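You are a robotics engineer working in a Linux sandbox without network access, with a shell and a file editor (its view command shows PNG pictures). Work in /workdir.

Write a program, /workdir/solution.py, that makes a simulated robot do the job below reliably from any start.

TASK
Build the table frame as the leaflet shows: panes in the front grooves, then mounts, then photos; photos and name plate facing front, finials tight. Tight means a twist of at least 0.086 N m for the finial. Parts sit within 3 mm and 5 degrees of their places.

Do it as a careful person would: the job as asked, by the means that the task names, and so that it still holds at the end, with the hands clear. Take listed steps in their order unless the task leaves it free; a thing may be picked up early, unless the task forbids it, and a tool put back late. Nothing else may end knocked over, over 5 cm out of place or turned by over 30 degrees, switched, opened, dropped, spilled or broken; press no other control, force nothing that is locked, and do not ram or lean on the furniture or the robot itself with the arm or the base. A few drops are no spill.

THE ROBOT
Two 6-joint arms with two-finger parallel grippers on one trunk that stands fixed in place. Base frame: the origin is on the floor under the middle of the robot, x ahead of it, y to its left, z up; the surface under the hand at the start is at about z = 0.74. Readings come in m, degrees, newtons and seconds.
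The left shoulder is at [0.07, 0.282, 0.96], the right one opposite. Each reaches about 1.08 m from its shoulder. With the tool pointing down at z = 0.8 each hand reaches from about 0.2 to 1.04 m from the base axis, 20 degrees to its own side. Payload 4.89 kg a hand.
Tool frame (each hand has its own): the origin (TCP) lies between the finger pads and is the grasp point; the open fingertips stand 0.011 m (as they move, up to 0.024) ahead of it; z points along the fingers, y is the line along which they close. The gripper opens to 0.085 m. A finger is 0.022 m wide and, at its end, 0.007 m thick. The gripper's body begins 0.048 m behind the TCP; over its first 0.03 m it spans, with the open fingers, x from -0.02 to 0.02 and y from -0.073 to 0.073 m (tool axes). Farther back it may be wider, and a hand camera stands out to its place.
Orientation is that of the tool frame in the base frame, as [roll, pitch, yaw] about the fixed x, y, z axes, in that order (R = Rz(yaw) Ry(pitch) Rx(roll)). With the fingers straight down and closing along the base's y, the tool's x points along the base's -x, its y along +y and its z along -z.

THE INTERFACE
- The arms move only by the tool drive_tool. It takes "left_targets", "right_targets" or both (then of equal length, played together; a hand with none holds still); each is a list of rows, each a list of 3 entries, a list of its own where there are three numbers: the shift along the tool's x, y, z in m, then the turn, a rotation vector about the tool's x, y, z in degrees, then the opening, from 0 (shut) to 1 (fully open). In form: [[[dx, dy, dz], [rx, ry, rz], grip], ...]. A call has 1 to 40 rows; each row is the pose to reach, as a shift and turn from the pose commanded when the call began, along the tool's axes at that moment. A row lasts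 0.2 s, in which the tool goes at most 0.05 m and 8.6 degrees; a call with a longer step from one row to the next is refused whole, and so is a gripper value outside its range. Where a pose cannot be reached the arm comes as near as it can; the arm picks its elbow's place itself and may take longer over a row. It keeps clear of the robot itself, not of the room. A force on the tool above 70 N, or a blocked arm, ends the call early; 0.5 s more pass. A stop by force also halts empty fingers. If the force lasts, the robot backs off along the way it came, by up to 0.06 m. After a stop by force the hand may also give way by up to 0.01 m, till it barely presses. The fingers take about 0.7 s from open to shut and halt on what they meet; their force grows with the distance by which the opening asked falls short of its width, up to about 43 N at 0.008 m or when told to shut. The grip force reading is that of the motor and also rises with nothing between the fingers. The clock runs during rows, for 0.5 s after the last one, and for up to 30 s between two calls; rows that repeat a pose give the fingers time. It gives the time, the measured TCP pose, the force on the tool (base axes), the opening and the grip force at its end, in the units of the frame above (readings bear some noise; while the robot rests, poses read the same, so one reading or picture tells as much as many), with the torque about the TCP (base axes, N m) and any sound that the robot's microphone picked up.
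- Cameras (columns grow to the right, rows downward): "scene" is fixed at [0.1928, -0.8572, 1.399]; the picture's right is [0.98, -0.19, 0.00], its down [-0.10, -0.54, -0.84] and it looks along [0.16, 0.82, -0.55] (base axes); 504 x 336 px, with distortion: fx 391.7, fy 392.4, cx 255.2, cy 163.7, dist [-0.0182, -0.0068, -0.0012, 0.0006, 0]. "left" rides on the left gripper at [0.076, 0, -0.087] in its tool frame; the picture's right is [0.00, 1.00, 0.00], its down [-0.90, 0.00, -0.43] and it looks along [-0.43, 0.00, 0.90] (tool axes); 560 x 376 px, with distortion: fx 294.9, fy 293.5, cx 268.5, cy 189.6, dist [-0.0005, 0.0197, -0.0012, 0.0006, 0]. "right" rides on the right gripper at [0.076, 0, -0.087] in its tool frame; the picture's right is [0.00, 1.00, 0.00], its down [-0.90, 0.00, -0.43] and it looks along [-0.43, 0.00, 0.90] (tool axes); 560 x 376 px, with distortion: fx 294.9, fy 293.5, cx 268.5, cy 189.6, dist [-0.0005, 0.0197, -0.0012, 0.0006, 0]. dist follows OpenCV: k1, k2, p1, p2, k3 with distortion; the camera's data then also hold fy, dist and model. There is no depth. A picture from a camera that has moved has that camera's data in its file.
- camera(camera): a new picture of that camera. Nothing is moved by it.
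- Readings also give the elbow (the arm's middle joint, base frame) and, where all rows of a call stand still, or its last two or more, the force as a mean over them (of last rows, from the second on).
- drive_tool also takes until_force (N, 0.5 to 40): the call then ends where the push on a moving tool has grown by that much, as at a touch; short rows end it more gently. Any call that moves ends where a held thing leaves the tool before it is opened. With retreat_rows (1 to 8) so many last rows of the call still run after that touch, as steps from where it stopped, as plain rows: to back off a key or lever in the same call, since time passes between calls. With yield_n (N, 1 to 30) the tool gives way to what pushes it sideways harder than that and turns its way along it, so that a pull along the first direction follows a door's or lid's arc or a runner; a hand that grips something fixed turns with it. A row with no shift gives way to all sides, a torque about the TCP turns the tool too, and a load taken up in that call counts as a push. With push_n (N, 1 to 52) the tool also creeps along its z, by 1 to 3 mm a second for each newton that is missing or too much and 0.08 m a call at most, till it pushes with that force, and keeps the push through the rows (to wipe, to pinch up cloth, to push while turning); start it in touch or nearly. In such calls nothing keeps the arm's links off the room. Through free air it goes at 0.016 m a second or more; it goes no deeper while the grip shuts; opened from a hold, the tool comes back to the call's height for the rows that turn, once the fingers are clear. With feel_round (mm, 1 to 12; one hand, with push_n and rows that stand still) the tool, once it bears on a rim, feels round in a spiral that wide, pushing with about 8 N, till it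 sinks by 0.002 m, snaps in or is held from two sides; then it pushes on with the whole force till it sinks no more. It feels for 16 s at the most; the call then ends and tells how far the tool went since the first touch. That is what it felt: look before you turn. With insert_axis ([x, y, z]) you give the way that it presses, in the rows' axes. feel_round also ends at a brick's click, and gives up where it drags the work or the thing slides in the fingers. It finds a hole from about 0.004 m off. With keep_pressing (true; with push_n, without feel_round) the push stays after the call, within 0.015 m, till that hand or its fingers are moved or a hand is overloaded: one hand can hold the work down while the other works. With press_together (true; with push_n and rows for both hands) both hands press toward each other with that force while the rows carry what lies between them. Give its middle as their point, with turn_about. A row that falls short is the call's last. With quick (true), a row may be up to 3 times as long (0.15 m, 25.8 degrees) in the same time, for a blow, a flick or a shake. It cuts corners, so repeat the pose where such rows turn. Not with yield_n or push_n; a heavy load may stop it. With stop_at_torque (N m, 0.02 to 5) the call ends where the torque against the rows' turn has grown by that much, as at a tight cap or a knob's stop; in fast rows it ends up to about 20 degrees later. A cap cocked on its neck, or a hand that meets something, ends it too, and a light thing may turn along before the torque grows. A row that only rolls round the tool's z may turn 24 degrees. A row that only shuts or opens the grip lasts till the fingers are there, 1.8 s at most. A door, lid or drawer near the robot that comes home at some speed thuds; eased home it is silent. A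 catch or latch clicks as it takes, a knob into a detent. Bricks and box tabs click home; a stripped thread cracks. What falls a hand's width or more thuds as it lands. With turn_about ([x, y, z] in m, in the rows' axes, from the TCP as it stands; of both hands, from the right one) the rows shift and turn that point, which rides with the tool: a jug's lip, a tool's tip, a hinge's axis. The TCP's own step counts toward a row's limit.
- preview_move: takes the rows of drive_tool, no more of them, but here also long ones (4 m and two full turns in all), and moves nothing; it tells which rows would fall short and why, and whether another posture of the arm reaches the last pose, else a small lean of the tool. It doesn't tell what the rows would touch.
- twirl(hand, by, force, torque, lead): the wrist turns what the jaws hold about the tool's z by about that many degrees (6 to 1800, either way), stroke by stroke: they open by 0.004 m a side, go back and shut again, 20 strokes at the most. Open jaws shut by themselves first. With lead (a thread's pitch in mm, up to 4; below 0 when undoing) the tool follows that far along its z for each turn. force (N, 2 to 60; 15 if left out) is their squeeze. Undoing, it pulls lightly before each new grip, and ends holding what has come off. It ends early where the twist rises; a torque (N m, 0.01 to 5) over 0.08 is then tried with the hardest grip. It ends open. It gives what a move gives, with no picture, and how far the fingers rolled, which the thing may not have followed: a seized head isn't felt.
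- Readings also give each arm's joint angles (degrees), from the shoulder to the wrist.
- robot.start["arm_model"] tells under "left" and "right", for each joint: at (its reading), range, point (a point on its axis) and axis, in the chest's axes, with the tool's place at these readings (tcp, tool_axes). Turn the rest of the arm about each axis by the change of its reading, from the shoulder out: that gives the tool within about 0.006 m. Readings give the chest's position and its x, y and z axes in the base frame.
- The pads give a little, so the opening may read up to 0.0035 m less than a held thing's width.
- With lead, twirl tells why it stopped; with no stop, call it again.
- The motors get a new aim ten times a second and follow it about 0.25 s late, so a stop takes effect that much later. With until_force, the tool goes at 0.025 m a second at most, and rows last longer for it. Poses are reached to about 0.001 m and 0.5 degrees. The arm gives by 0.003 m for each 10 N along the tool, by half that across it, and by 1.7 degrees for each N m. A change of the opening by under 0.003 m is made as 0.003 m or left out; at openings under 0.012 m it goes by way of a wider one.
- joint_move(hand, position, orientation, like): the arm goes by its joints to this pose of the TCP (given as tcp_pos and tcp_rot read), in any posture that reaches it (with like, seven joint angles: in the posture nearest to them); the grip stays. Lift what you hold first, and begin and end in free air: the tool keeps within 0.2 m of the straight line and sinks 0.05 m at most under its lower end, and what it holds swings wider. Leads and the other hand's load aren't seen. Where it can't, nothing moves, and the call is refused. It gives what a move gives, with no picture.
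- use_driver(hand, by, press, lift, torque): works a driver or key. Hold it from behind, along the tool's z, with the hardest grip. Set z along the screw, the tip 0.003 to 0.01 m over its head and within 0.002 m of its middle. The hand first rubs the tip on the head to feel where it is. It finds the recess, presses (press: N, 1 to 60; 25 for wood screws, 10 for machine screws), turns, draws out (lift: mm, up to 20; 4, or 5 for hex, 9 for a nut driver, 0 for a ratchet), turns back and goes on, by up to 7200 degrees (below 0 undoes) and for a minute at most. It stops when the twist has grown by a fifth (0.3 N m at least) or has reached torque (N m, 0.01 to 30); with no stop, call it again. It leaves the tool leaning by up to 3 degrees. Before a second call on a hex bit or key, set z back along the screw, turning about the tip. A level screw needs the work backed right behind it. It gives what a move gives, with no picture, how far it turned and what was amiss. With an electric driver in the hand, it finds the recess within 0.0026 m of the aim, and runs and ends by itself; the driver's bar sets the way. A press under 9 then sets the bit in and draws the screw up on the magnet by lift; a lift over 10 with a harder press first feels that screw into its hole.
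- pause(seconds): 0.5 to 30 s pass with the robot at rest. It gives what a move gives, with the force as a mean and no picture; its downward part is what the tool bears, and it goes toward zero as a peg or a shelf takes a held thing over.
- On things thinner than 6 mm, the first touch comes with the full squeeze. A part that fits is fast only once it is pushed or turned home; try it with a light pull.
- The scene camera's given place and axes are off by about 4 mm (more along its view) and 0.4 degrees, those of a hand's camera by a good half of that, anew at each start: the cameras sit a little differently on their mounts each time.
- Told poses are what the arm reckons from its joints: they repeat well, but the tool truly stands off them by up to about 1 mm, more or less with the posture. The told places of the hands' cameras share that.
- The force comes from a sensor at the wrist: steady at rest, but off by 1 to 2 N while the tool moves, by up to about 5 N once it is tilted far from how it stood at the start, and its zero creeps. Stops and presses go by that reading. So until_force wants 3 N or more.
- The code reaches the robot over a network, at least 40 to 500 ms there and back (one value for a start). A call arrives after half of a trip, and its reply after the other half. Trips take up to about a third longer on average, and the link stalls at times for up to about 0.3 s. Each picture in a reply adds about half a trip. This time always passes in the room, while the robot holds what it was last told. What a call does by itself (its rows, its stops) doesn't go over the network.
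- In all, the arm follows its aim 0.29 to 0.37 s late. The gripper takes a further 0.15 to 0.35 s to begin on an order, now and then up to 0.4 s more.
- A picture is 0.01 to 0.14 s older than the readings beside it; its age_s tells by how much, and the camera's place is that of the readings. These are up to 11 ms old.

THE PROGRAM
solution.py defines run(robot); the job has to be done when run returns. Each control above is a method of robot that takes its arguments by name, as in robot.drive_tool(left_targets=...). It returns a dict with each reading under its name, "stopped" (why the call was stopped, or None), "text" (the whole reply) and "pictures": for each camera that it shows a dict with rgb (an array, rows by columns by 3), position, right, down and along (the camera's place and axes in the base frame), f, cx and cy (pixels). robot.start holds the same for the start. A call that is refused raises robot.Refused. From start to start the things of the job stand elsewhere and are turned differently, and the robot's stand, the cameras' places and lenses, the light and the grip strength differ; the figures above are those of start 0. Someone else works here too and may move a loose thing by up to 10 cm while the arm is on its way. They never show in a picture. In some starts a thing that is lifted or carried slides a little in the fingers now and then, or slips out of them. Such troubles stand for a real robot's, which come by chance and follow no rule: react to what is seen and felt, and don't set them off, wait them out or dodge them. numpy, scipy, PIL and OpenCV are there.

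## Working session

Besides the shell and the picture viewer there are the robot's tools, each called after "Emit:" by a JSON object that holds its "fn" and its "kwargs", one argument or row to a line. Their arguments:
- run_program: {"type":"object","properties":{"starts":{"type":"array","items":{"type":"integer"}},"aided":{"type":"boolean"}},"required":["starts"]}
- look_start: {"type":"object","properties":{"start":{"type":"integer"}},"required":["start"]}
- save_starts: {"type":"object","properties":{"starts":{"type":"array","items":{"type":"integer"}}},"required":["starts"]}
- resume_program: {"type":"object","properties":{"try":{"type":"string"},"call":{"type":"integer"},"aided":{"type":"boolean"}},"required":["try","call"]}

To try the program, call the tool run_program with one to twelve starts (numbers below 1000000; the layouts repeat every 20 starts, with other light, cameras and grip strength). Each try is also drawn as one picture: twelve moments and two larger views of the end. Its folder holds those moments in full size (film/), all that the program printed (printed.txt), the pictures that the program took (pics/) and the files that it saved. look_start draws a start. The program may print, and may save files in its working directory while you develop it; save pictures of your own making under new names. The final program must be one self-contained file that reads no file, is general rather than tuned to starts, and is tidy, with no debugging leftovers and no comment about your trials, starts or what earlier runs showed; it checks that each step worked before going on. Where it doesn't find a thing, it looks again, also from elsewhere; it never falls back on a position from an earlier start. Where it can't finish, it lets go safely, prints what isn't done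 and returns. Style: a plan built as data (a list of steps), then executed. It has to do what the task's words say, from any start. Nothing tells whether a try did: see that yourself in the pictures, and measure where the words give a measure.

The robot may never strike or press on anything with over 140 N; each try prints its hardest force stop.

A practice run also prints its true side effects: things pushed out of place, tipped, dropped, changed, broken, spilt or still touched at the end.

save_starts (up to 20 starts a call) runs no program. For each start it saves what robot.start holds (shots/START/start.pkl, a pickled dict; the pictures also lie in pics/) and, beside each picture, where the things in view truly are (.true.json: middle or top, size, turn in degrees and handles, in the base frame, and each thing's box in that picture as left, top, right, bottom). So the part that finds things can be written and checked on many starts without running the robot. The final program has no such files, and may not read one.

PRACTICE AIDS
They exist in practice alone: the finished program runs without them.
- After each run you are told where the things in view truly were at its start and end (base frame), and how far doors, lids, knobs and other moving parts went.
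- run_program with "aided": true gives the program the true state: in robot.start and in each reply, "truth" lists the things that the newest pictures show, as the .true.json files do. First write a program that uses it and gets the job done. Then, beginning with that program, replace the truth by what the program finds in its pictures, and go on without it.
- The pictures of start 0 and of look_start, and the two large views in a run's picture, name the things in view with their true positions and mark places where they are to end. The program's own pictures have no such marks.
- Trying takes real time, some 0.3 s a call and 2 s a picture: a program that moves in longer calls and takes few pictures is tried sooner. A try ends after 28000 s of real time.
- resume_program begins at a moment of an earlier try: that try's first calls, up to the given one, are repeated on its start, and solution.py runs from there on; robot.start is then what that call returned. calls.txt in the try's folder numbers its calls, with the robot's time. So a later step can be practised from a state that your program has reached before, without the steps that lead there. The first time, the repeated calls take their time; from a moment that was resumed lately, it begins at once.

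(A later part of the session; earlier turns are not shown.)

View /workdir/v/a.png

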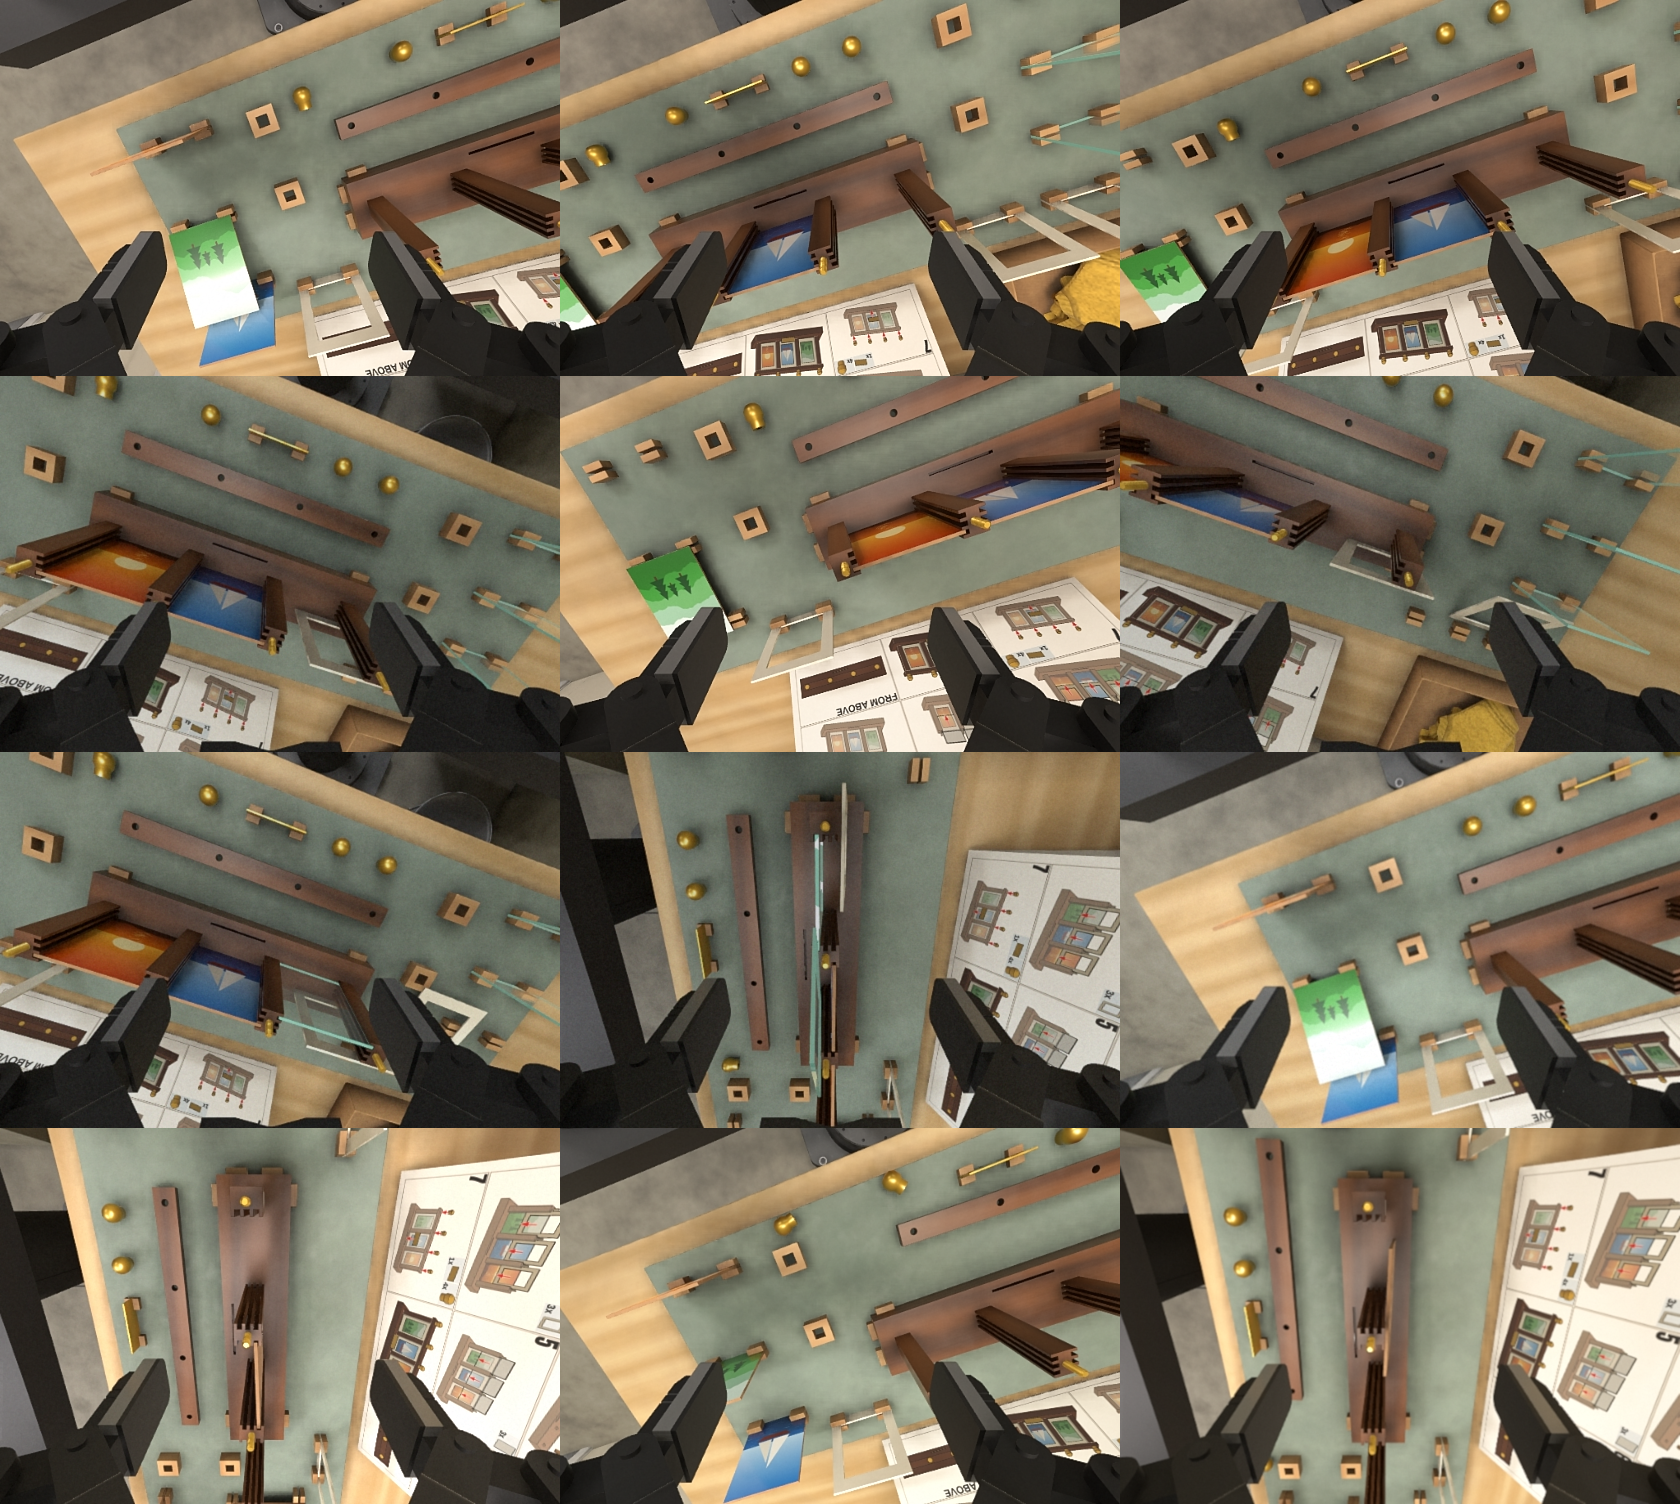

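```bash
cd /workdir && ls -la . src dev && wc -l src/*.py && cat src/a_vision.py
```

```text
.:
total 100
drwxr-xr-x  9 agent agent  4096 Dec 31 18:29 .
drwxr-xr-x 22 root  root   4096 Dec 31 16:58 ..
drwxr-xr-x  2 agent agent  4096 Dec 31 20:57 dev
drwxr-xr-x  2 agent agent  4096 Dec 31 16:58 pics
drwxr-xr-x 26 agent agent  4096 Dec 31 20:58 runs
drwxr-xr-x 22 agent agent  4096 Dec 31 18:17 shots
-rw-r--r--  1 agent agent 63893 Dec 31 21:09 solution.py
drwxr-xr-x  2 agent agent  4096 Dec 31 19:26 src
drwxr-xr-x  3 agent agent  4096 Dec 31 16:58 start0
drwxr-xr-x  2 agent agent  4096 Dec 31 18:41 v

dev:
total 148
drwxr-xr-x 2 agent agent 4096 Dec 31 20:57 .
drwxr-xr-x 9 agent agent 4096 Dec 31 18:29 ..
-rw-r--r-- 1 agent agent 2859 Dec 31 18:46 bundle.py
-rw-r--r-- 1 agent agent  776 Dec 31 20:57 drop.py
-rw-r--r-- 1 agent agent 1544 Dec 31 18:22 e1.py
-rw-r--r-- 1 agent agent 1513 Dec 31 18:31 e2.py
-rw-r--r-- 1 agent agent  912 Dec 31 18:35 e3.py
-rw-r--r-- 1 agent agent 1768 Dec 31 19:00 e4.py
-rw-r--r-- 1 agent agent 3310 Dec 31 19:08 e5.py
-rw-r--r-- 1 agent agent  433 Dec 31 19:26 e6.py
-rw-r--r-- 1 agent agent 1093 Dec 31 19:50 e7.py
-rw-r--r-- 1 agent agent 2099 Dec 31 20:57 e8.py
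-rw-r--r-- 1 agent agent 1670 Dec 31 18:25 geo.py
-rwxr-xr-x 1 agent agent  453 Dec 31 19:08 mk.sh
-rw-r--r-- 1 agent agent 2729 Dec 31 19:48 rec.py
-rw-r--r-- 1 agent agent 3265 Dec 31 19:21 replay.py
-rw-r--r-- 1 agent agent  701 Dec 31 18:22 show.py
-rw-r--r-- 1 agent agent 1220 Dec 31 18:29 t1.py
-rw-r--r-- 1 agent agent  478 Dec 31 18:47 t10.py
-rw-r--r-- 1 agent agent  642 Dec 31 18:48 t11.py
-rw-r--r-- 1 agent agent  861 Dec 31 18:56 t12.py
-rw-r--r-- 1 agent agent 1114 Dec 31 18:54 t13.py
-rw-r--r-- 1 agent agent 1697 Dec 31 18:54 t14.py
-rw-r--r-- 1 agent agent 1215 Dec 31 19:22 t15.py
-rw-r--r-- 1 agent agent  405 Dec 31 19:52 t16.py
-rw-r--r-- 1 agent agent 2444 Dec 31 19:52 t17.py
-rw-r--r-- 1 agent agent 1880 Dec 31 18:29 t2.py
-rw-r--r-- 1 agent agent 1275 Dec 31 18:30 t3.py
-rw-r--r-- 1 agent agent 1947 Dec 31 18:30 t4.py
-rw-r--r-- 1 agent agent 1018 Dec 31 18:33 t5.py
-rw-r--r-- 1 agent agent  553 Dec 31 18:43 t6.py
-rw-r--r-- 1 agent agent 1373 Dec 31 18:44 t7.py
-rw-r--r-- 1 agent agent 3017 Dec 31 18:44 t8.py
-rw-r--r-- 1 agent agent 1033 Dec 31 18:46 t9.py
-rw-r--r-- 1 agent agent  647 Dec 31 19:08 view.py
-rw-r--r-- 1 agent agent 2101 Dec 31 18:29 vt.py
-rw-r--r-- 1 agent agent 2245 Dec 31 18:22 xlib.py

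src:
total 84
drwxr-xr-x 2 agent agent  4096 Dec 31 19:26 .
drwxr-xr-x 9 agent agent  4096 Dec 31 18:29 ..
-rw-r--r-- 1 agent agent 16622 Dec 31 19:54 a_vision.py
-rw-r--r-- 1 agent agent  5692 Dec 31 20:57 b_kit.py
-rw-r--r-- 1 agent agent  5259 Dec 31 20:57 c_arm.py
-rw-r--r-- 1 agent agent 10069 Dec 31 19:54 d_find.py
-rw-r--r-- 1 agent agent  6176 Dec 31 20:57 e_cell.py
-rw-r--r-- 1 agent agent 14575 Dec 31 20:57 f_build.py
-rw-r--r-- 1 agent agent   648 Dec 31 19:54 y_plan.py
  362 src/a_vision.py
  136 src/b_kit.py
  132 src/c_arm.py
  198 src/d_find.py
  134 src/e_cell.py
  312 src/f_build.py
   16 src/y_plan.py
 1290 total
import copy
import itertools
from collections import namedtuple

import cv2
import numpy as np
from scipy import ndimage
from scipy.spatial.transform import Rotation

MM = 0.001
DEG = np.pi / 180
EX, EY, EZ = np.eye(3)


# ---------------------------------------------------------------- geometry

def turn(axis, degrees):
    return Rotation.from_rotvec(np.multiply(axis, degrees * DEG)).as_matrix()


def rotvec(R):
    return Rotation.from_matrix(R).as_rotvec()


def unit(v):
    return v / np.maximum(np.linalg.norm(v, axis=-1, keepdims=True), 1e-12)


def mm(*values):
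    return np.array(values, float) * MM


class Pose:
    """A place p and an orientation R; a @ b chains two poses, a(points) maps points."""

    def __init__(self, p=(0, 0, 0), R=None):
        self.p = np.array(p, float)
        self.R = np.eye(3) if R is None else np.array(R, float)

    def __matmul__(self, other):
        return Pose(self(other.p), self.R @ other.R)

    def __call__(self, points):
        return np.asarray(points, float) @ self.R.T + self.p

    def inverse(self):
        return Pose(-self.R.T @ self.p, self.R.T)

    def shifted(self, shift):
        return Pose(self.p + shift, self.R)

    def nudged(self, step):
        """Shifted and turned by six small numbers, given along its own axes."""
        return self @ Pose(step[:3], Rotation.from_rotvec(step[3:]).as_matrix())

    def step_to(self, other):
        relative = self.inverse() @ other
        return np.concatenate([relative.p, rotvec(relative.R)])

    def own_steps(self, steps):
        """Steps of the frame that this pose is given in, as steps along its own axes."""
        shifts = steps[:, :3] + Rotation.from_rotvec(steps[:, 3:]).apply(self.p) - self.p
        return np.c_[shifts @ self.R, steps[:, 3:] @ self.R]

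    @property
    def yaw(self):
        return np.arctan2(self.R[1, 0], self.R[0, 0]) / DEG

    @property
    def tilt(self):
        return np.arccos(np.clip(self.R[2, 2], -1, 1)) / DEG


def spread(shift, angle):
    """Six standard deviations, from millimetres and degrees."""
    return np.concatenate([np.broadcast_to(shift, 3) * MM, np.broadcast_to(angle, 3) * DEG])


class Shape:
    """Points along the edges of a thing, and the blocks that it hides things with (built in mm)."""

    def __init__(self):
        self.points = np.zeros((0, 3))
        self.tangents = np.zeros((0, 3))
        self.blocks = np.zeros((0, 2, 3))

    def add(self, points, tangents):
        self.points = np.vstack([self.points, points * MM])
        self.tangents = np.vstack([self.tangents, np.broadcast_to(tangents, points.shape)])
        return self

    def line(self, a, b, gap):
        a, b = np.array(a, float), np.array(b, float)
        count = max(1, round(np.linalg.norm(b - a) / gap))
        return self.add(a + np.outer((np.arange(count) + 0.5) / count, b - a), unit(b - a))

    def loop(self, corners, gap):
        for a, b in zip(corners, corners[1:] + corners[:1]):
            self.line(a, b, gap)
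        return self

    def rectangle(self, x, y, z, half_x, half_y, gap):
        signs = ((-1, -1), (1, -1), (1, 1), (-1, 1))
        return self.loop([(x + i * half_x, y + j * half_y, z) for i, j in signs], gap)

    def circle(self, centre, radius, count):
        angles = np.arange(count) * 2 * np.pi / count
        spokes = np.outer(np.cos(angles), EX) + np.outer(np.sin(angles), EY)
        return self.add(np.array(centre) + radius * spokes, np.cross(EZ, spokes))

    def prism(self, outline, low, high, gap, upright_gap):
        for z in (low, high):
            self.loop([(x, y, z) for x, y in outline], gap)
        for x, y in outline:
            self.line((x, y, low), (x, y, high), upright_gap)
        return self

    def block(self, low, high):
        self.blocks = np.concatenate([self.blocks, np.sort([low, high], axis=0)[None] * MM])
        return self

    def box(self, half_x, half_y, low, high, gap):
        outline = [(-half_x, -half_y), (half_x, -half_y), (half_x, half_y), (-half_x, half_y)]
        return self.prism(outline, low, high, gap, gap)

    def solid_box(self, half_x, half_y, low, high, gap):
        return self.box(half_x, half_y, low, high, gap).block((-half_x, -half_y, low), (half_x, half_y, high))

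    def edges(self, eye):
        return self.points, self.tangents

    def hides(self, eye, points):
        """Which points lie behind a block as seen from eye (all in the shape's axes)."""
        if not len(self.blocks):
            return np.zeros(len(points), bool)
        rays = points - eye
        rays[np.abs(rays) < 1e-9] = 1e-9
        shrunk = self.blocks + np.array([[0.03 * MM], [-0.03 * MM]])
        reach = (shrunk[:, :, None, :] - eye) / rays
        enter, leave = reach.min(axis=1).max(axis=2), reach.max(axis=1).min(axis=2)
        return ((enter < leave) & (enter < 1) & (leave > 0)).any(axis=0)


class TurnedShape(Shape):
    """A solid of revolution about z from its profile [(z, radius), ...]; its only edge is its outline."""

    def __init__(self, profile):
        super().__init__()
        self.profile = np.array(profile, float) * MM
        corners = np.vstack([(self.profile[0, 0], 0), self.profile])
        slopes = np.arctan2(*np.diff(corners, axis=0).T[::-1])
        rings = []
        for i, (a, b) in enumerate(zip(corners[1:], corners[2:])):
            rings += [(*a, slope) for slope in np.arange(slopes[i], slopes[i + 1], -8 * DEG)]
            rings += [(*(a + t * (b - a)), slopes[i + 1]) for t in np.arange(0, 1, MM / np.linalg.norm(b - a))]
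        z, radius, slope = np.array(rings).T[:, :, None, None]
        angles = np.arange(0, 360, 6) * DEG
        spokes = np.outer(np.cos(angles), EX) + np.outer(np.sin(angles), EY)
        self.skin = z * EZ + radius * spokes
        self.normals = np.cos(slope) * spokes - np.sin(slope) * EZ
        self.points = self.skin[::3, ::4].reshape(-1, 3)

    def edges(self, eye):
        facing = ((eye - self.skin) * self.normals).sum(axis=-1) > 0
        rim = facing != np.roll(facing, 1, axis=1)
        rim[1:] |= facing[1:] != facing[:-1]
        points, normals = self.skin[rim], self.normals[rim]
        path = points + np.arange(1, 25, 2)[:, None, None] * MM * unit(eye - points)
        radius = np.interp(path[..., 2], *self.profile.T, left=0, right=0)
        free = (np.linalg.norm(path[..., :2], axis=-1) > radius - 0.3 * MM).all(axis=0)
        return points[free], unit(np.cross(normals, eye - points))[free]


class Body:
    def __init__(self, name, shape, pose):
        self.name, self.shape, self.pose = name, shape, pose


# ---------------------------------------------------------------- pictures

class Picture:
    """One picture of a hand camera. mount.pose corrects its told place, slack the arm's own error."""

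    def __init__(self, data, mount, screens=()):
        axes = np.array([data["right"], data["down"], data["along"]], float).T
        self.told = Pose(data["position"], Rotation.from_matrix(axes).as_matrix())
        self.mount, self.screens = mount, list(screens)
        self.slack = Body("slack", None, Pose())
        self.focal = np.array([data["f"], data.get("fy", data["f"])])
        self.centre = np.array([data["cx"], data["cy"]])
        self.dist = np.array(data.get("dist", np.zeros(5)), float)
        self.rgb = np.asarray(data["rgb"], np.float32)
        self.size = np.array(self.rgb.shape[1::-1])
        light = self.rgb @ np.float32([0.3, 0.59, 0.11])
        red, green, blue = self.rgb.transpose(2, 0, 1)
        tints = [cv2.GaussianBlur(t, (0, 0), 0.7) for t in (0.8 * (red - green), 0.5 * (blue - light))]
        self.layers = np.array([cv2.GaussianBlur(light, (0, 0), 0.5)] + tints)
        self.splines = [ndimage.spline_filter(layer, output=np.float32) for layer in self.layers]
        self.slopes = {}

    @property
    def pose(self):
        return self.told @ self.mount.pose @ self.slack.pose

    @property
    def drift(self):
        """What takes a told pose of the hand to its true one."""
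        return self.pose @ (self.told @ self.mount.pose).inverse()

    def project(self, points):
        local = self.pose.inverse()(points)
        depth = np.maximum(local[..., 2], 1e-3)
        x, y = np.clip(local[..., 0] / depth, -3, 3), np.clip(local[..., 1] / depth, -3, 3)
        k1, k2, p1, p2, k3 = self.dist
        r = np.minimum(x * x + y * y, 2.0)
        gain = 1 + r * (k1 + r * (k2 + r * k3))
        bent = np.stack([x * gain + 2 * p1 * x * y + p2 * (r + 2 * x * x),
                         y * gain + 2 * p2 * x * y + p1 * (r + 2 * y * y)], axis=-1)
        return bent * self.focal + self.centre

    def on_level(self, pixels, z):
        """Where the rays through these pixels meet the level z."""
        plain = (np.array(pixels, float).reshape(-1, 1, 2) - self.centre) / self.focal
        plain = cv2.undistortPoints(plain, np.eye(3), self.dist).reshape(-1, 2)
        pose = self.pose
        rays = np.c_[plain, np.ones(len(plain))] @ pose.R.T
        return pose.p + rays * ((z - pose.p[2]) / rays[:, 2])[:, None]

    def inside(self, pixels, border=3):
        return ((pixels > border) & (pixels < self.size - 1 - border)).all(axis=-1)

    def sees(self, points, others=()):
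        seen = self.inside(self.project(points))
        eye = self.pose.p
        for body in [*self.screens, *others]:
            back = body.pose.inverse()
            seen[seen] = ~body.shape.hides(back(eye), back(points[seen]))
        return seen

    def colours(self, points):
        pixels = np.clip(np.rint(self.project(points)).astype(int), 0, self.size - 1)
        return self.rgb[pixels[..., 1], pixels[..., 0]]

    def edge_samples(self, body, others=()):
        """The body's edge points in view (own axes), with the picture's unit normals to the edges."""
        points, tangents = body.shape.edges(body.pose.inverse()(self.pose.p))
        seen = self.sees(body.pose(points), [body] + [b for b in others if b is not body])
        points, tangents = points[seen], tangents[seen]
        along = self.project(body.pose(points + MM * tangents)) - self.project(body.pose(points))
        long_enough = np.linalg.norm(along, axis=1) > 0.15
        return points[long_enough], unit(along[long_enough])[:, ::-1] * (1, -1)

    def edge_strength(self, pixels, normals, blur):
        """From 0 to 1: how clearly an edge with these normals runs through these pixels (a table of them)."""
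        if blur not in self.slopes:
            self.slopes[blur] = [np.dstack([ndimage.gaussian_filter(layer, blur, order=order) for layer in self.layers])
                                 * np.float32(np.hypot(blur, 1)) for order in ((0, 1), (1, 0))]
        by_x, by_y = (cv2.remap(slope, np.float32(pixels), None, cv2.INTER_LINEAR) for slope in self.slopes[blur])
        nx, ny = np.float32(normals[..., :1]), np.float32(normals[..., 1:])
        across = np.linalg.norm(by_x * nx + by_y * ny, axis=-1)
        along = np.linalg.norm(by_x * ny - by_y * nx, axis=-1)
        clear = np.maximum(across - along, 0)
        return clear / (clear + 5) * self.inside(pixels, 1)

    def nearest_edges(self, pixels, normals, reach):
        """How far along each normal the likeliest edge lies (pixels), and its strength from 0 to 1."""
        offsets = np.arange(-np.ceil(2 * reach) - 1.5, np.ceil(2 * reach) + 1.6, 0.5)
        tangents = normals[:, ::-1] * (1, -1)
        grid = (pixels[:, None, None] + offsets[None, :, None, None] * normals[:, None, None]
                + np.array([-1.0, 0.0, 1.0])[None, None, :, None] * tangents[:, None, None])
        profiles = np.stack([ndimage.map_coordinates(s, [grid[..., 1], grid[..., 0]], prefilter=False,
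                                                     mode="nearest").mean(axis=2) for s in self.splines], -1)
        slope = np.linalg.norm(profiles[:, 2:] - profiles[:, :-2], axis=-1)
        before, here, after = slope[:, :-2], slope[:, 1:-1], slope[:, 2:]
        offsets = offsets[2:-2]
        merit = ((here >= before) & (here > after)) * here / (here + 10) * np.exp(-0.5 * (offsets / reach) ** 2)
        pick = np.arange(len(pixels)), merit.argmax(axis=1)
        a, b, c = before[pick], here[pick], after[pick]
        fraction = np.clip(0.5 * (a - c) / np.minimum(a - 2 * b + c, -1e-6), -0.5, 0.5)
        return offsets[pick[1]] + 0.5 * fraction, (merit[pick] > 0) * b * b / (b * b + 16)


def search(body, pictures, steps, others=(), blur=1.0):
    """Move the body by that one of the steps (rows of six, own axes) where its edges show best."""
    turns = Rotation.from_rotvec(steps[:, 3:]).as_matrix()
    score, count = np.zeros(len(steps)), 0
    for picture in pictures:
        points, normals = picture.edge_samples(body, others)
        if not len(points):
            continue
        stride = len(points) // 250 + 1
        for part in np.array_split(np.arange(len(steps)), len(steps) // 1000 + 1):
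            moved = points[::stride] @ turns[part].transpose(0, 2, 1) + steps[part, None, :3]
            strength = picture.edge_strength(picture.project(body.pose(moved)), normals[::stride], blur)
            score[part] += stride * strength.sum(axis=1)
        count += len(points)
    if count:
        body.pose = body.pose.nudged(steps[score.argmax()])
    return score.max() / max(count, 1)


def grid(**ranges):
    """All steps within +-reach at the given spacing: x, y, z in mm and roll, pitch, yaw in degrees."""
    axes = []
    for name, scale in zip(("x", "y", "z", "roll", "pitch", "yaw"), spread(1, 1)):
        reach, spacing = ranges.get(name, (0, 1))
        count = round(reach / spacing)
        axes.append(np.arange(-count, count + 1) * spacing * scale)
    return np.array(list(itertools.product(*axes)))


def fit(pictures, bodies, free, others=(), reaches=(2.5, 1.8, 1.2, 0.9, 0.8)):
    """Lay the bodies' edges on those in the pictures by robust least squares.

    free maps whatever may move (bodies, camera mounts, slacks) to its six standard deviations.
    Returns for each body the share of its edge points in view that found an edge."""
    column = {body: 6 * i for i, body in enumerate(free)}
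    start = {body: body.pose for body in free}
    prior = np.concatenate(list(free.values())) ** -2.0
    share = {}
    for reach in reaches:
        matrix = np.diag(prior)
        vector = -prior * np.concatenate([start[body].step_to(body.pose) for body in free])
        tally = {body: np.zeros(2) for body in bodies}
        for picture, body in itertools.product(pictures, bodies):
            points, normals = picture.edge_samples(body, [*bodies, *others])
            if not len(points):
                continue
            world = body.pose(points)
            offset, strength = picture.nearest_edges(picture.project(world), normals, reach)
            tally[body] += (strength * (np.abs(offset) < 0.9)).sum(), len(points)
            weight = strength / (1 + (offset / (0.6 * reach)) ** 2) ** 2 / 0.6 ** 2
            local = picture.pose.inverse()(world)
            pull = normals * picture.focal / local[:, 2:]
            pull = np.c_[pull, -(pull * local[:, :2]).sum(axis=1) / local[:, 2]]
            own = pull @ picture.pose.R.T @ body.pose.R
            by_camera = -np.c_[pull, np.cross(local, pull)]
            rows = np.zeros((len(points), len(prior)))
            for mover, block in ((body, np.c_[own, np.cross(points, own)]),
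                                 (picture.mount, by_camera), (picture.slack, by_camera)):
                if mover in column:
                    rows[:, column[mover]:column[mover] + 6] = block
            matrix += rows.T @ (rows * weight[:, None])
            vector += rows.T @ (weight * offset)
        steps = np.linalg.solve(matrix, vector)
        for body, first in column.items():
            body.pose = body.pose.nudged(steps[first:first + 6])
        share = {body: found / max(total, 20) for body, (found, total) in tally.items()}
    return share


def settle(body, pictures, freedom, others, searches):
    """Fit a body where it is thought to be. Each of the searches (steps, margin) counts only if it
    fits better by its margin, since close edges are easily taken for one another."""
    start, tried = body.pose, []
    for steps, margin in [(grid(), 0), *searches]:
        body.pose = start
        search(body, pictures, steps, others, blur=0.8)
        share = fit(pictures, [body], {body: freedom}, others, reaches=(1.2, 0.9, 0.8))[body]
        tried.append((share - margin, share, body.pose))
    _, share, body.pose = max(tried, key=lambda result: result[0])
    return share
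```

```bash
cd /workdir && cat src/b_kit.py src/c_arm.py
```

```text
# ---------------------------------------------------------------- the kit (mm; x to the back, y to the left)

BASE_HEIGHT = 30
POST_PITCH, POST_DEPTH, POST_HEIGHT, TENON, STUD = 101.2, 22.4, 128, 20, 18
GROOVE_PITCH = 6.6
SHEET_WIDTH, SHEET_HEIGHT = 88.9, 127
RAIL_WIDTH, RAIL_LENGTH, RAIL_HEIGHT = 26, 336, 12
SLOT_X, SLOT_DEPTH, PLATE_WIDTH, PLATE_HEIGHT = -28, 9, 70, 30
FINIAL_WIDTH, FINIAL_WAIST, FINIAL_HEIGHT = 21, 15.7, 26
POST_Y = [POST_PITCH * (1.5 - i) for i in range(4)]


def base_shape():
    """Origin in the middle of the top face."""
    shape = Shape().rectangle(0, 0, 0, 40, 180, 5).block((-40, -180, -BASE_HEIGHT), (40, 180, 0))
    for y in POST_Y:
        shape.rectangle(0, y, 0, 6.55, 6.55, 1.7)
    return shape.rectangle(SLOT_X, 0, 0, 1.65, 35.6, 4)


def post_shape(double):
    """Origin at the shoulder above the tenon. An end post has its grooves toward -y."""
    half = POST_DEPTH / 2
    walls = [-half] + [GROOVE_PITCH * i + side for i in (-1, 0, 1) for side in (-2, 2)] + [half]
    comb = [(-half, -10)]
    for a, b in zip(walls[1:-1:2], walls[2::2]):
        comb += [(a, -10), (a, -5), (b, -5), (b, -10)]
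    comb.append((half, -10))
    back = [(-x, -y) for x, y in comb] if double else [(half, 10), (-half, 10)]
    shape = Shape().prism(comb + back, 0, POST_HEIGHT, 1.6, 6.5)
    for a, b in zip(walls[::2], walls[1::2]):
        shape.block((a, -10, 0), (b, 10, POST_HEIGHT))
    shape.block((-half, -5, 0), (half, 5 if double else 10, POST_HEIGHT))
    shape.solid_box(6, 6, -TENON, 0, 2)
    return shape.block((-3, -3, POST_HEIGHT), (3, 3, POST_HEIGHT + STUD))


def photo_shape():
    return Shape().solid_box(1.45, SHEET_WIDTH / 2, 0, SHEET_HEIGHT, 2.5)


def pane_shape():
    return Shape().box(1.4, SHEET_WIDTH / 2, 0, SHEET_HEIGHT, 2.5)


def mount_shape(border=14):
    half, top = SHEET_WIDTH / 2, SHEET_HEIGHT
    shape = Shape().box(1.4, half, 0, top, 2.5)
    for x in (-1.4, 1.4):
        shape.loop([(x, border - half, border), (x, half - border, border),
                    (x, half - border, top - border), (x, border - half, top - border)], 4)
    for side in (-1, 1):
        shape.block((-1.4, side * half, 0), (1.4, side * (half - border), top))
    return shape.block((-1.4, -half, 0), (1.4, half, border)).block((-1.4, -half, top - border), (1.4, half, top))


def rail_shape():
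    shape = Shape().solid_box(RAIL_WIDTH / 2, RAIL_LENGTH / 2, 0, RAIL_HEIGHT, 4)
    for y in POST_Y:
        shape.circle((0, y, RAIL_HEIGHT), 3.8, 20)
    return shape


def plate_shape():
    return Shape().solid_box(1, PLATE_WIDTH / 2, 0, PLATE_HEIGHT, 1.5)


def finial_shape():
    """Origin in the middle of the waist, where it is widest."""
    profile = [(0, 7.6), (8, 7.6), (12, 10.5), (19.4, 10.5), (24, 6.5), (FINIAL_HEIGHT, 0)]
    return TurnedShape([(z - FINIAL_WAIST, radius) for z, radius in profile])


SHAPES = {"end post": post_shape(False), "double post": post_shape(True), "hill photo": photo_shape(),
          "boat photo": photo_shape(), "sunset photo": photo_shape(), "mount": mount_shape(), "pane": pane_shape(),
          "rail": rail_shape(), "name plate": plate_shape(), "finial": finial_shape()}


class Part(Body):
    def __init__(self, kind, pose):
        super().__init__(kind, SHAPES[kind], pose)


def outline_shape(half_x, half_y, low, high):
    """The few edges by which an upright thing is first looked for."""
    shape = Shape().rectangle(0, 0, high, half_x, half_y, half_y / 4)
    for x, y in itertools.product((-half_x, half_x), (-half_y, half_y)):
        shape.line((x, y, low), (x, y, high), (high - low) / 5)
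    return shape


# ---------------------------------------------------------------- the gripper (mm, tool axes)

FULL_OPENING = 85
CAMERA = Pose(mm(75.6, 0, -86.55), turn(EY, -25.5) @ turn(EZ, 90))


def fingertip(opening):
    """How far the fingertips stand ahead of the TCP: they swing forward as they shut."""
    return np.sqrt(57 ** 2 - (opening / 2 - 3.5) ** 2) - 31.5 - 1.4 * (1 - opening / FULL_OPENING) + 0.9


def gripper_shape(opening):
    tip, half = fingertip(opening), opening / 2
    shape = Shape().block((-38, -43, -300), (38, 43, -62)).block((60, -22, -125), (95, 22, -98))
    for side in (-1, 1):
        shape.block((-12, side * (half - 0.3), tip + 1), (12, side * (half + 15), tip - 40))
        shape.block((-20, side * half, tip - 36), (20, side * (half + 35), -90))
        shape.block((-12, side * half, tip - 45), (12, side * 75, -90))
    return shape


def room_for_hand(hand, opening, points):
    """The least distance (mm) from any of the points to the gripper at this pose."""
    tip, half = fingertip(opening), opening / 2
    fingers = [((-11, half, tip - 20), (11, half + 7.5, tip)), ((-14, half, tip - 38), (14, half + 16, tip - 20)),
               ((-20, 0, -60), (20, min(half + 32, 73), tip - 38)), ((-20, 0, -75), (20, max(half + 32, 60), -45)),
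               ((-20, 0, -100), (20, 73, -62))]
    blocks = np.array(fingers + [((-38, 0, -300), (38, 45, -62)), ((38, 0, -125), (98, 24, -72))])
    local = hand.inverse()(points) / MM
    local[:, 1] = np.abs(local[:, 1])
    outside = np.maximum(blocks[:, :1] - local, local - blocks[:, 1:]).clip(0)
    return np.linalg.norm(outside, axis=-1).min()


def open_pads_shape():
    """The edges of the open fingers that their own camera sees."""
    shape = Shape()
    for side in (-1, 1):
        for x, y in ((11.2, 43.96), (11.2, 49.03), (-10.85, 42.6)):
            shape.line((x, side * y, -24), (x, side * y, 6), 2)
        shape.line((-7, side * 42.6, 10.9), (7, side * 42.6, 10.9), 2)
        shape.line((11.2, side * 45, -26.7), (11.2, side * 48.6, -26.7), 1)
    return shape


# ---------------------------------------------------------------- the arms

class Trouble(Exception):
    """A step did not work out."""


class Slipped(Trouble):
    """The load has left the fingers."""


def pointing(yaw=0.0, lean=0.0):
    """Fingers down, the camera looking along yaw; lean tips the fingers forward, away from the camera."""
    return turn(EZ, yaw) @ np.diag([-1.0, 1.0, -1.0]) @ turn(EY, -lean)


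def heading(R):
    """The yaw of an orientation made by pointing()."""
    return np.arctan2(-R[0, 1], R[1, 1]) / DEG


def wrap(degrees):
    return (degrees + 180) % 360 - 180


class Arm:
    def __init__(self, cell, name):
        self.cell, self.name = cell, name
        self.side = 1 if name == "left" else -1
        self.mount = Body("mount", None, Pose())
        self.aim = self.tool
        self.opening = FULL_OPENING
        self.load, self.held, self.drift, self.least_width = None, None, Pose(), 0.0

    def reading(self, key):
        return np.array(self.cell.readings[f"{self.name}_{key}"], float)

    @property
    def other(self):
        return self.cell.arms[-self.side]

    @property
    def tool(self):
        angles = self.reading("tcp_rot")
        return Pose(self.reading("tcp_pos"), Rotation.from_euler("xyz", angles, degrees=True).as_matrix())

    @property
    def width(self):
        return float(self.reading("gripper_width")) / MM

    @property
    def force(self):
        return self.reading("ft_force")

    @property
    def gripper(self):
        return Body("gripper", gripper_shape(self.width), self.tool)

    def hand_for(self, pose):
        """The pose of the hand that puts its load at this pose."""
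        return self.drift.inverse() @ pose @ self.held.inverse()

    @property
    def load_pose(self):
        return self.drift @ self.tool @ self.held

    def call(self, control, **arguments):
        reply = getattr(self.cell.robot, control)(**arguments)
        self.cell.readings = reply
        if self.load and self.opening == 0 and self.width < self.least_width:
            self.aim = self.tool
            part, self.load.pose, self.load = self.load, self.load_pose, None
            self.cell.fallen.append(part)
            raise Slipped(f"the {part.name} slipped out of the fingers")
        return reply

    def drive(self, poses, **options):
        """Run through these poses, one a row. Returns why it stopped early, or None."""
        for first in range(0, len(poses), 40):
            batch = poses[first:first + 40]
            steps = [self.aim.step_to(pose) for pose in batch]
            rows = [[s[:3].tolist(), (s[3:] / DEG).tolist(), self.opening / FULL_OPENING] for s in steps]
            stopped = self.call("drive_tool", **{f"{self.name}_targets": rows}, **options)["stopped"]
            if stopped:
                self.aim = self.tool
                return stopped
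            self.aim = batch[-1]
        return None

    def move(self, *targets, step=40, rest=1, **options):
        """Straight lines through the targets, at most step millimetres a row."""
        poses, last = [], self.aim
        for target in targets:
            change = last.step_to(target)
            rows = int(max(np.linalg.norm(change[:3]) / (step * MM), np.linalg.norm(change[3:]) / (8 * DEG))) + 1
            poses += [last.nudged(change * (i + 1) / rows) for i in range(rows)]
            last = target
        return self.drive(poses + [last] * rest, **options)

    def shift(self, x=0.0, y=0.0, z=0.0, **options):
        return self.move(self.aim.shifted(mm(x, y, z)), **options)

    def grip(self, opening):
        self.opening = opening
        return self.drive([self.aim] * 2)

    def azimuth(self, place):
        """The yaw at which the last joint is in the middle of its range, with the hand at this place."""
        x, y = place[0] - 0.06, place[1] - 0.42 * self.side
        return (np.arctan2(y, x) + self.side * np.arcsin(min(0.13 / np.hypot(x, y), 1))) / DEG

    def go(self, target, height=None):
        """Move in free air: up to the height, across without winding the wrist past its stop, and down."""
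        start = self.aim = self.tool
        top = max(start.p[2], target.p[2], height or 0)
        raised = [Pose([*pose.p[:2], top], pose.R) for pose in (start, target)]
        yaws = [self.azimuth(p.p) + wrap(heading(p.R) - self.azimuth(p.p)) for p in (start, target)]
        ways = [raised[0]] if top - start.p[2] > 2 * MM else []
        if abs(yaws[1] - yaws[0]) > 120:
            self.move(*ways, Pose((raised[0].p + raised[1].p) / 2, pointing(np.mean(yaws))), rest=0)
            ways = []
        stopped = self.move(*ways, *([raised[1]] if top - target.p[2] > 2 * MM else []), target)
        error = self.tool.step_to(target)
        if stopped or np.linalg.norm(error[:3]) > 5 * MM or np.linalg.norm(error[3:]) > 2 * DEG:
            raise Trouble(f"the {self.name} arm did not get where it was sent ({stopped or 'it fell short'})")

    def look(self):
        data = self.cell.robot.camera(camera=self.name)["pictures"][self.name]
        picture = Picture(data, self.mount, [self.gripper, self.other.gripper])
        picture.told.p = self.tool.p + picture.told.R @ CAMERA.R.T @ CAMERA.p
        return picture
```

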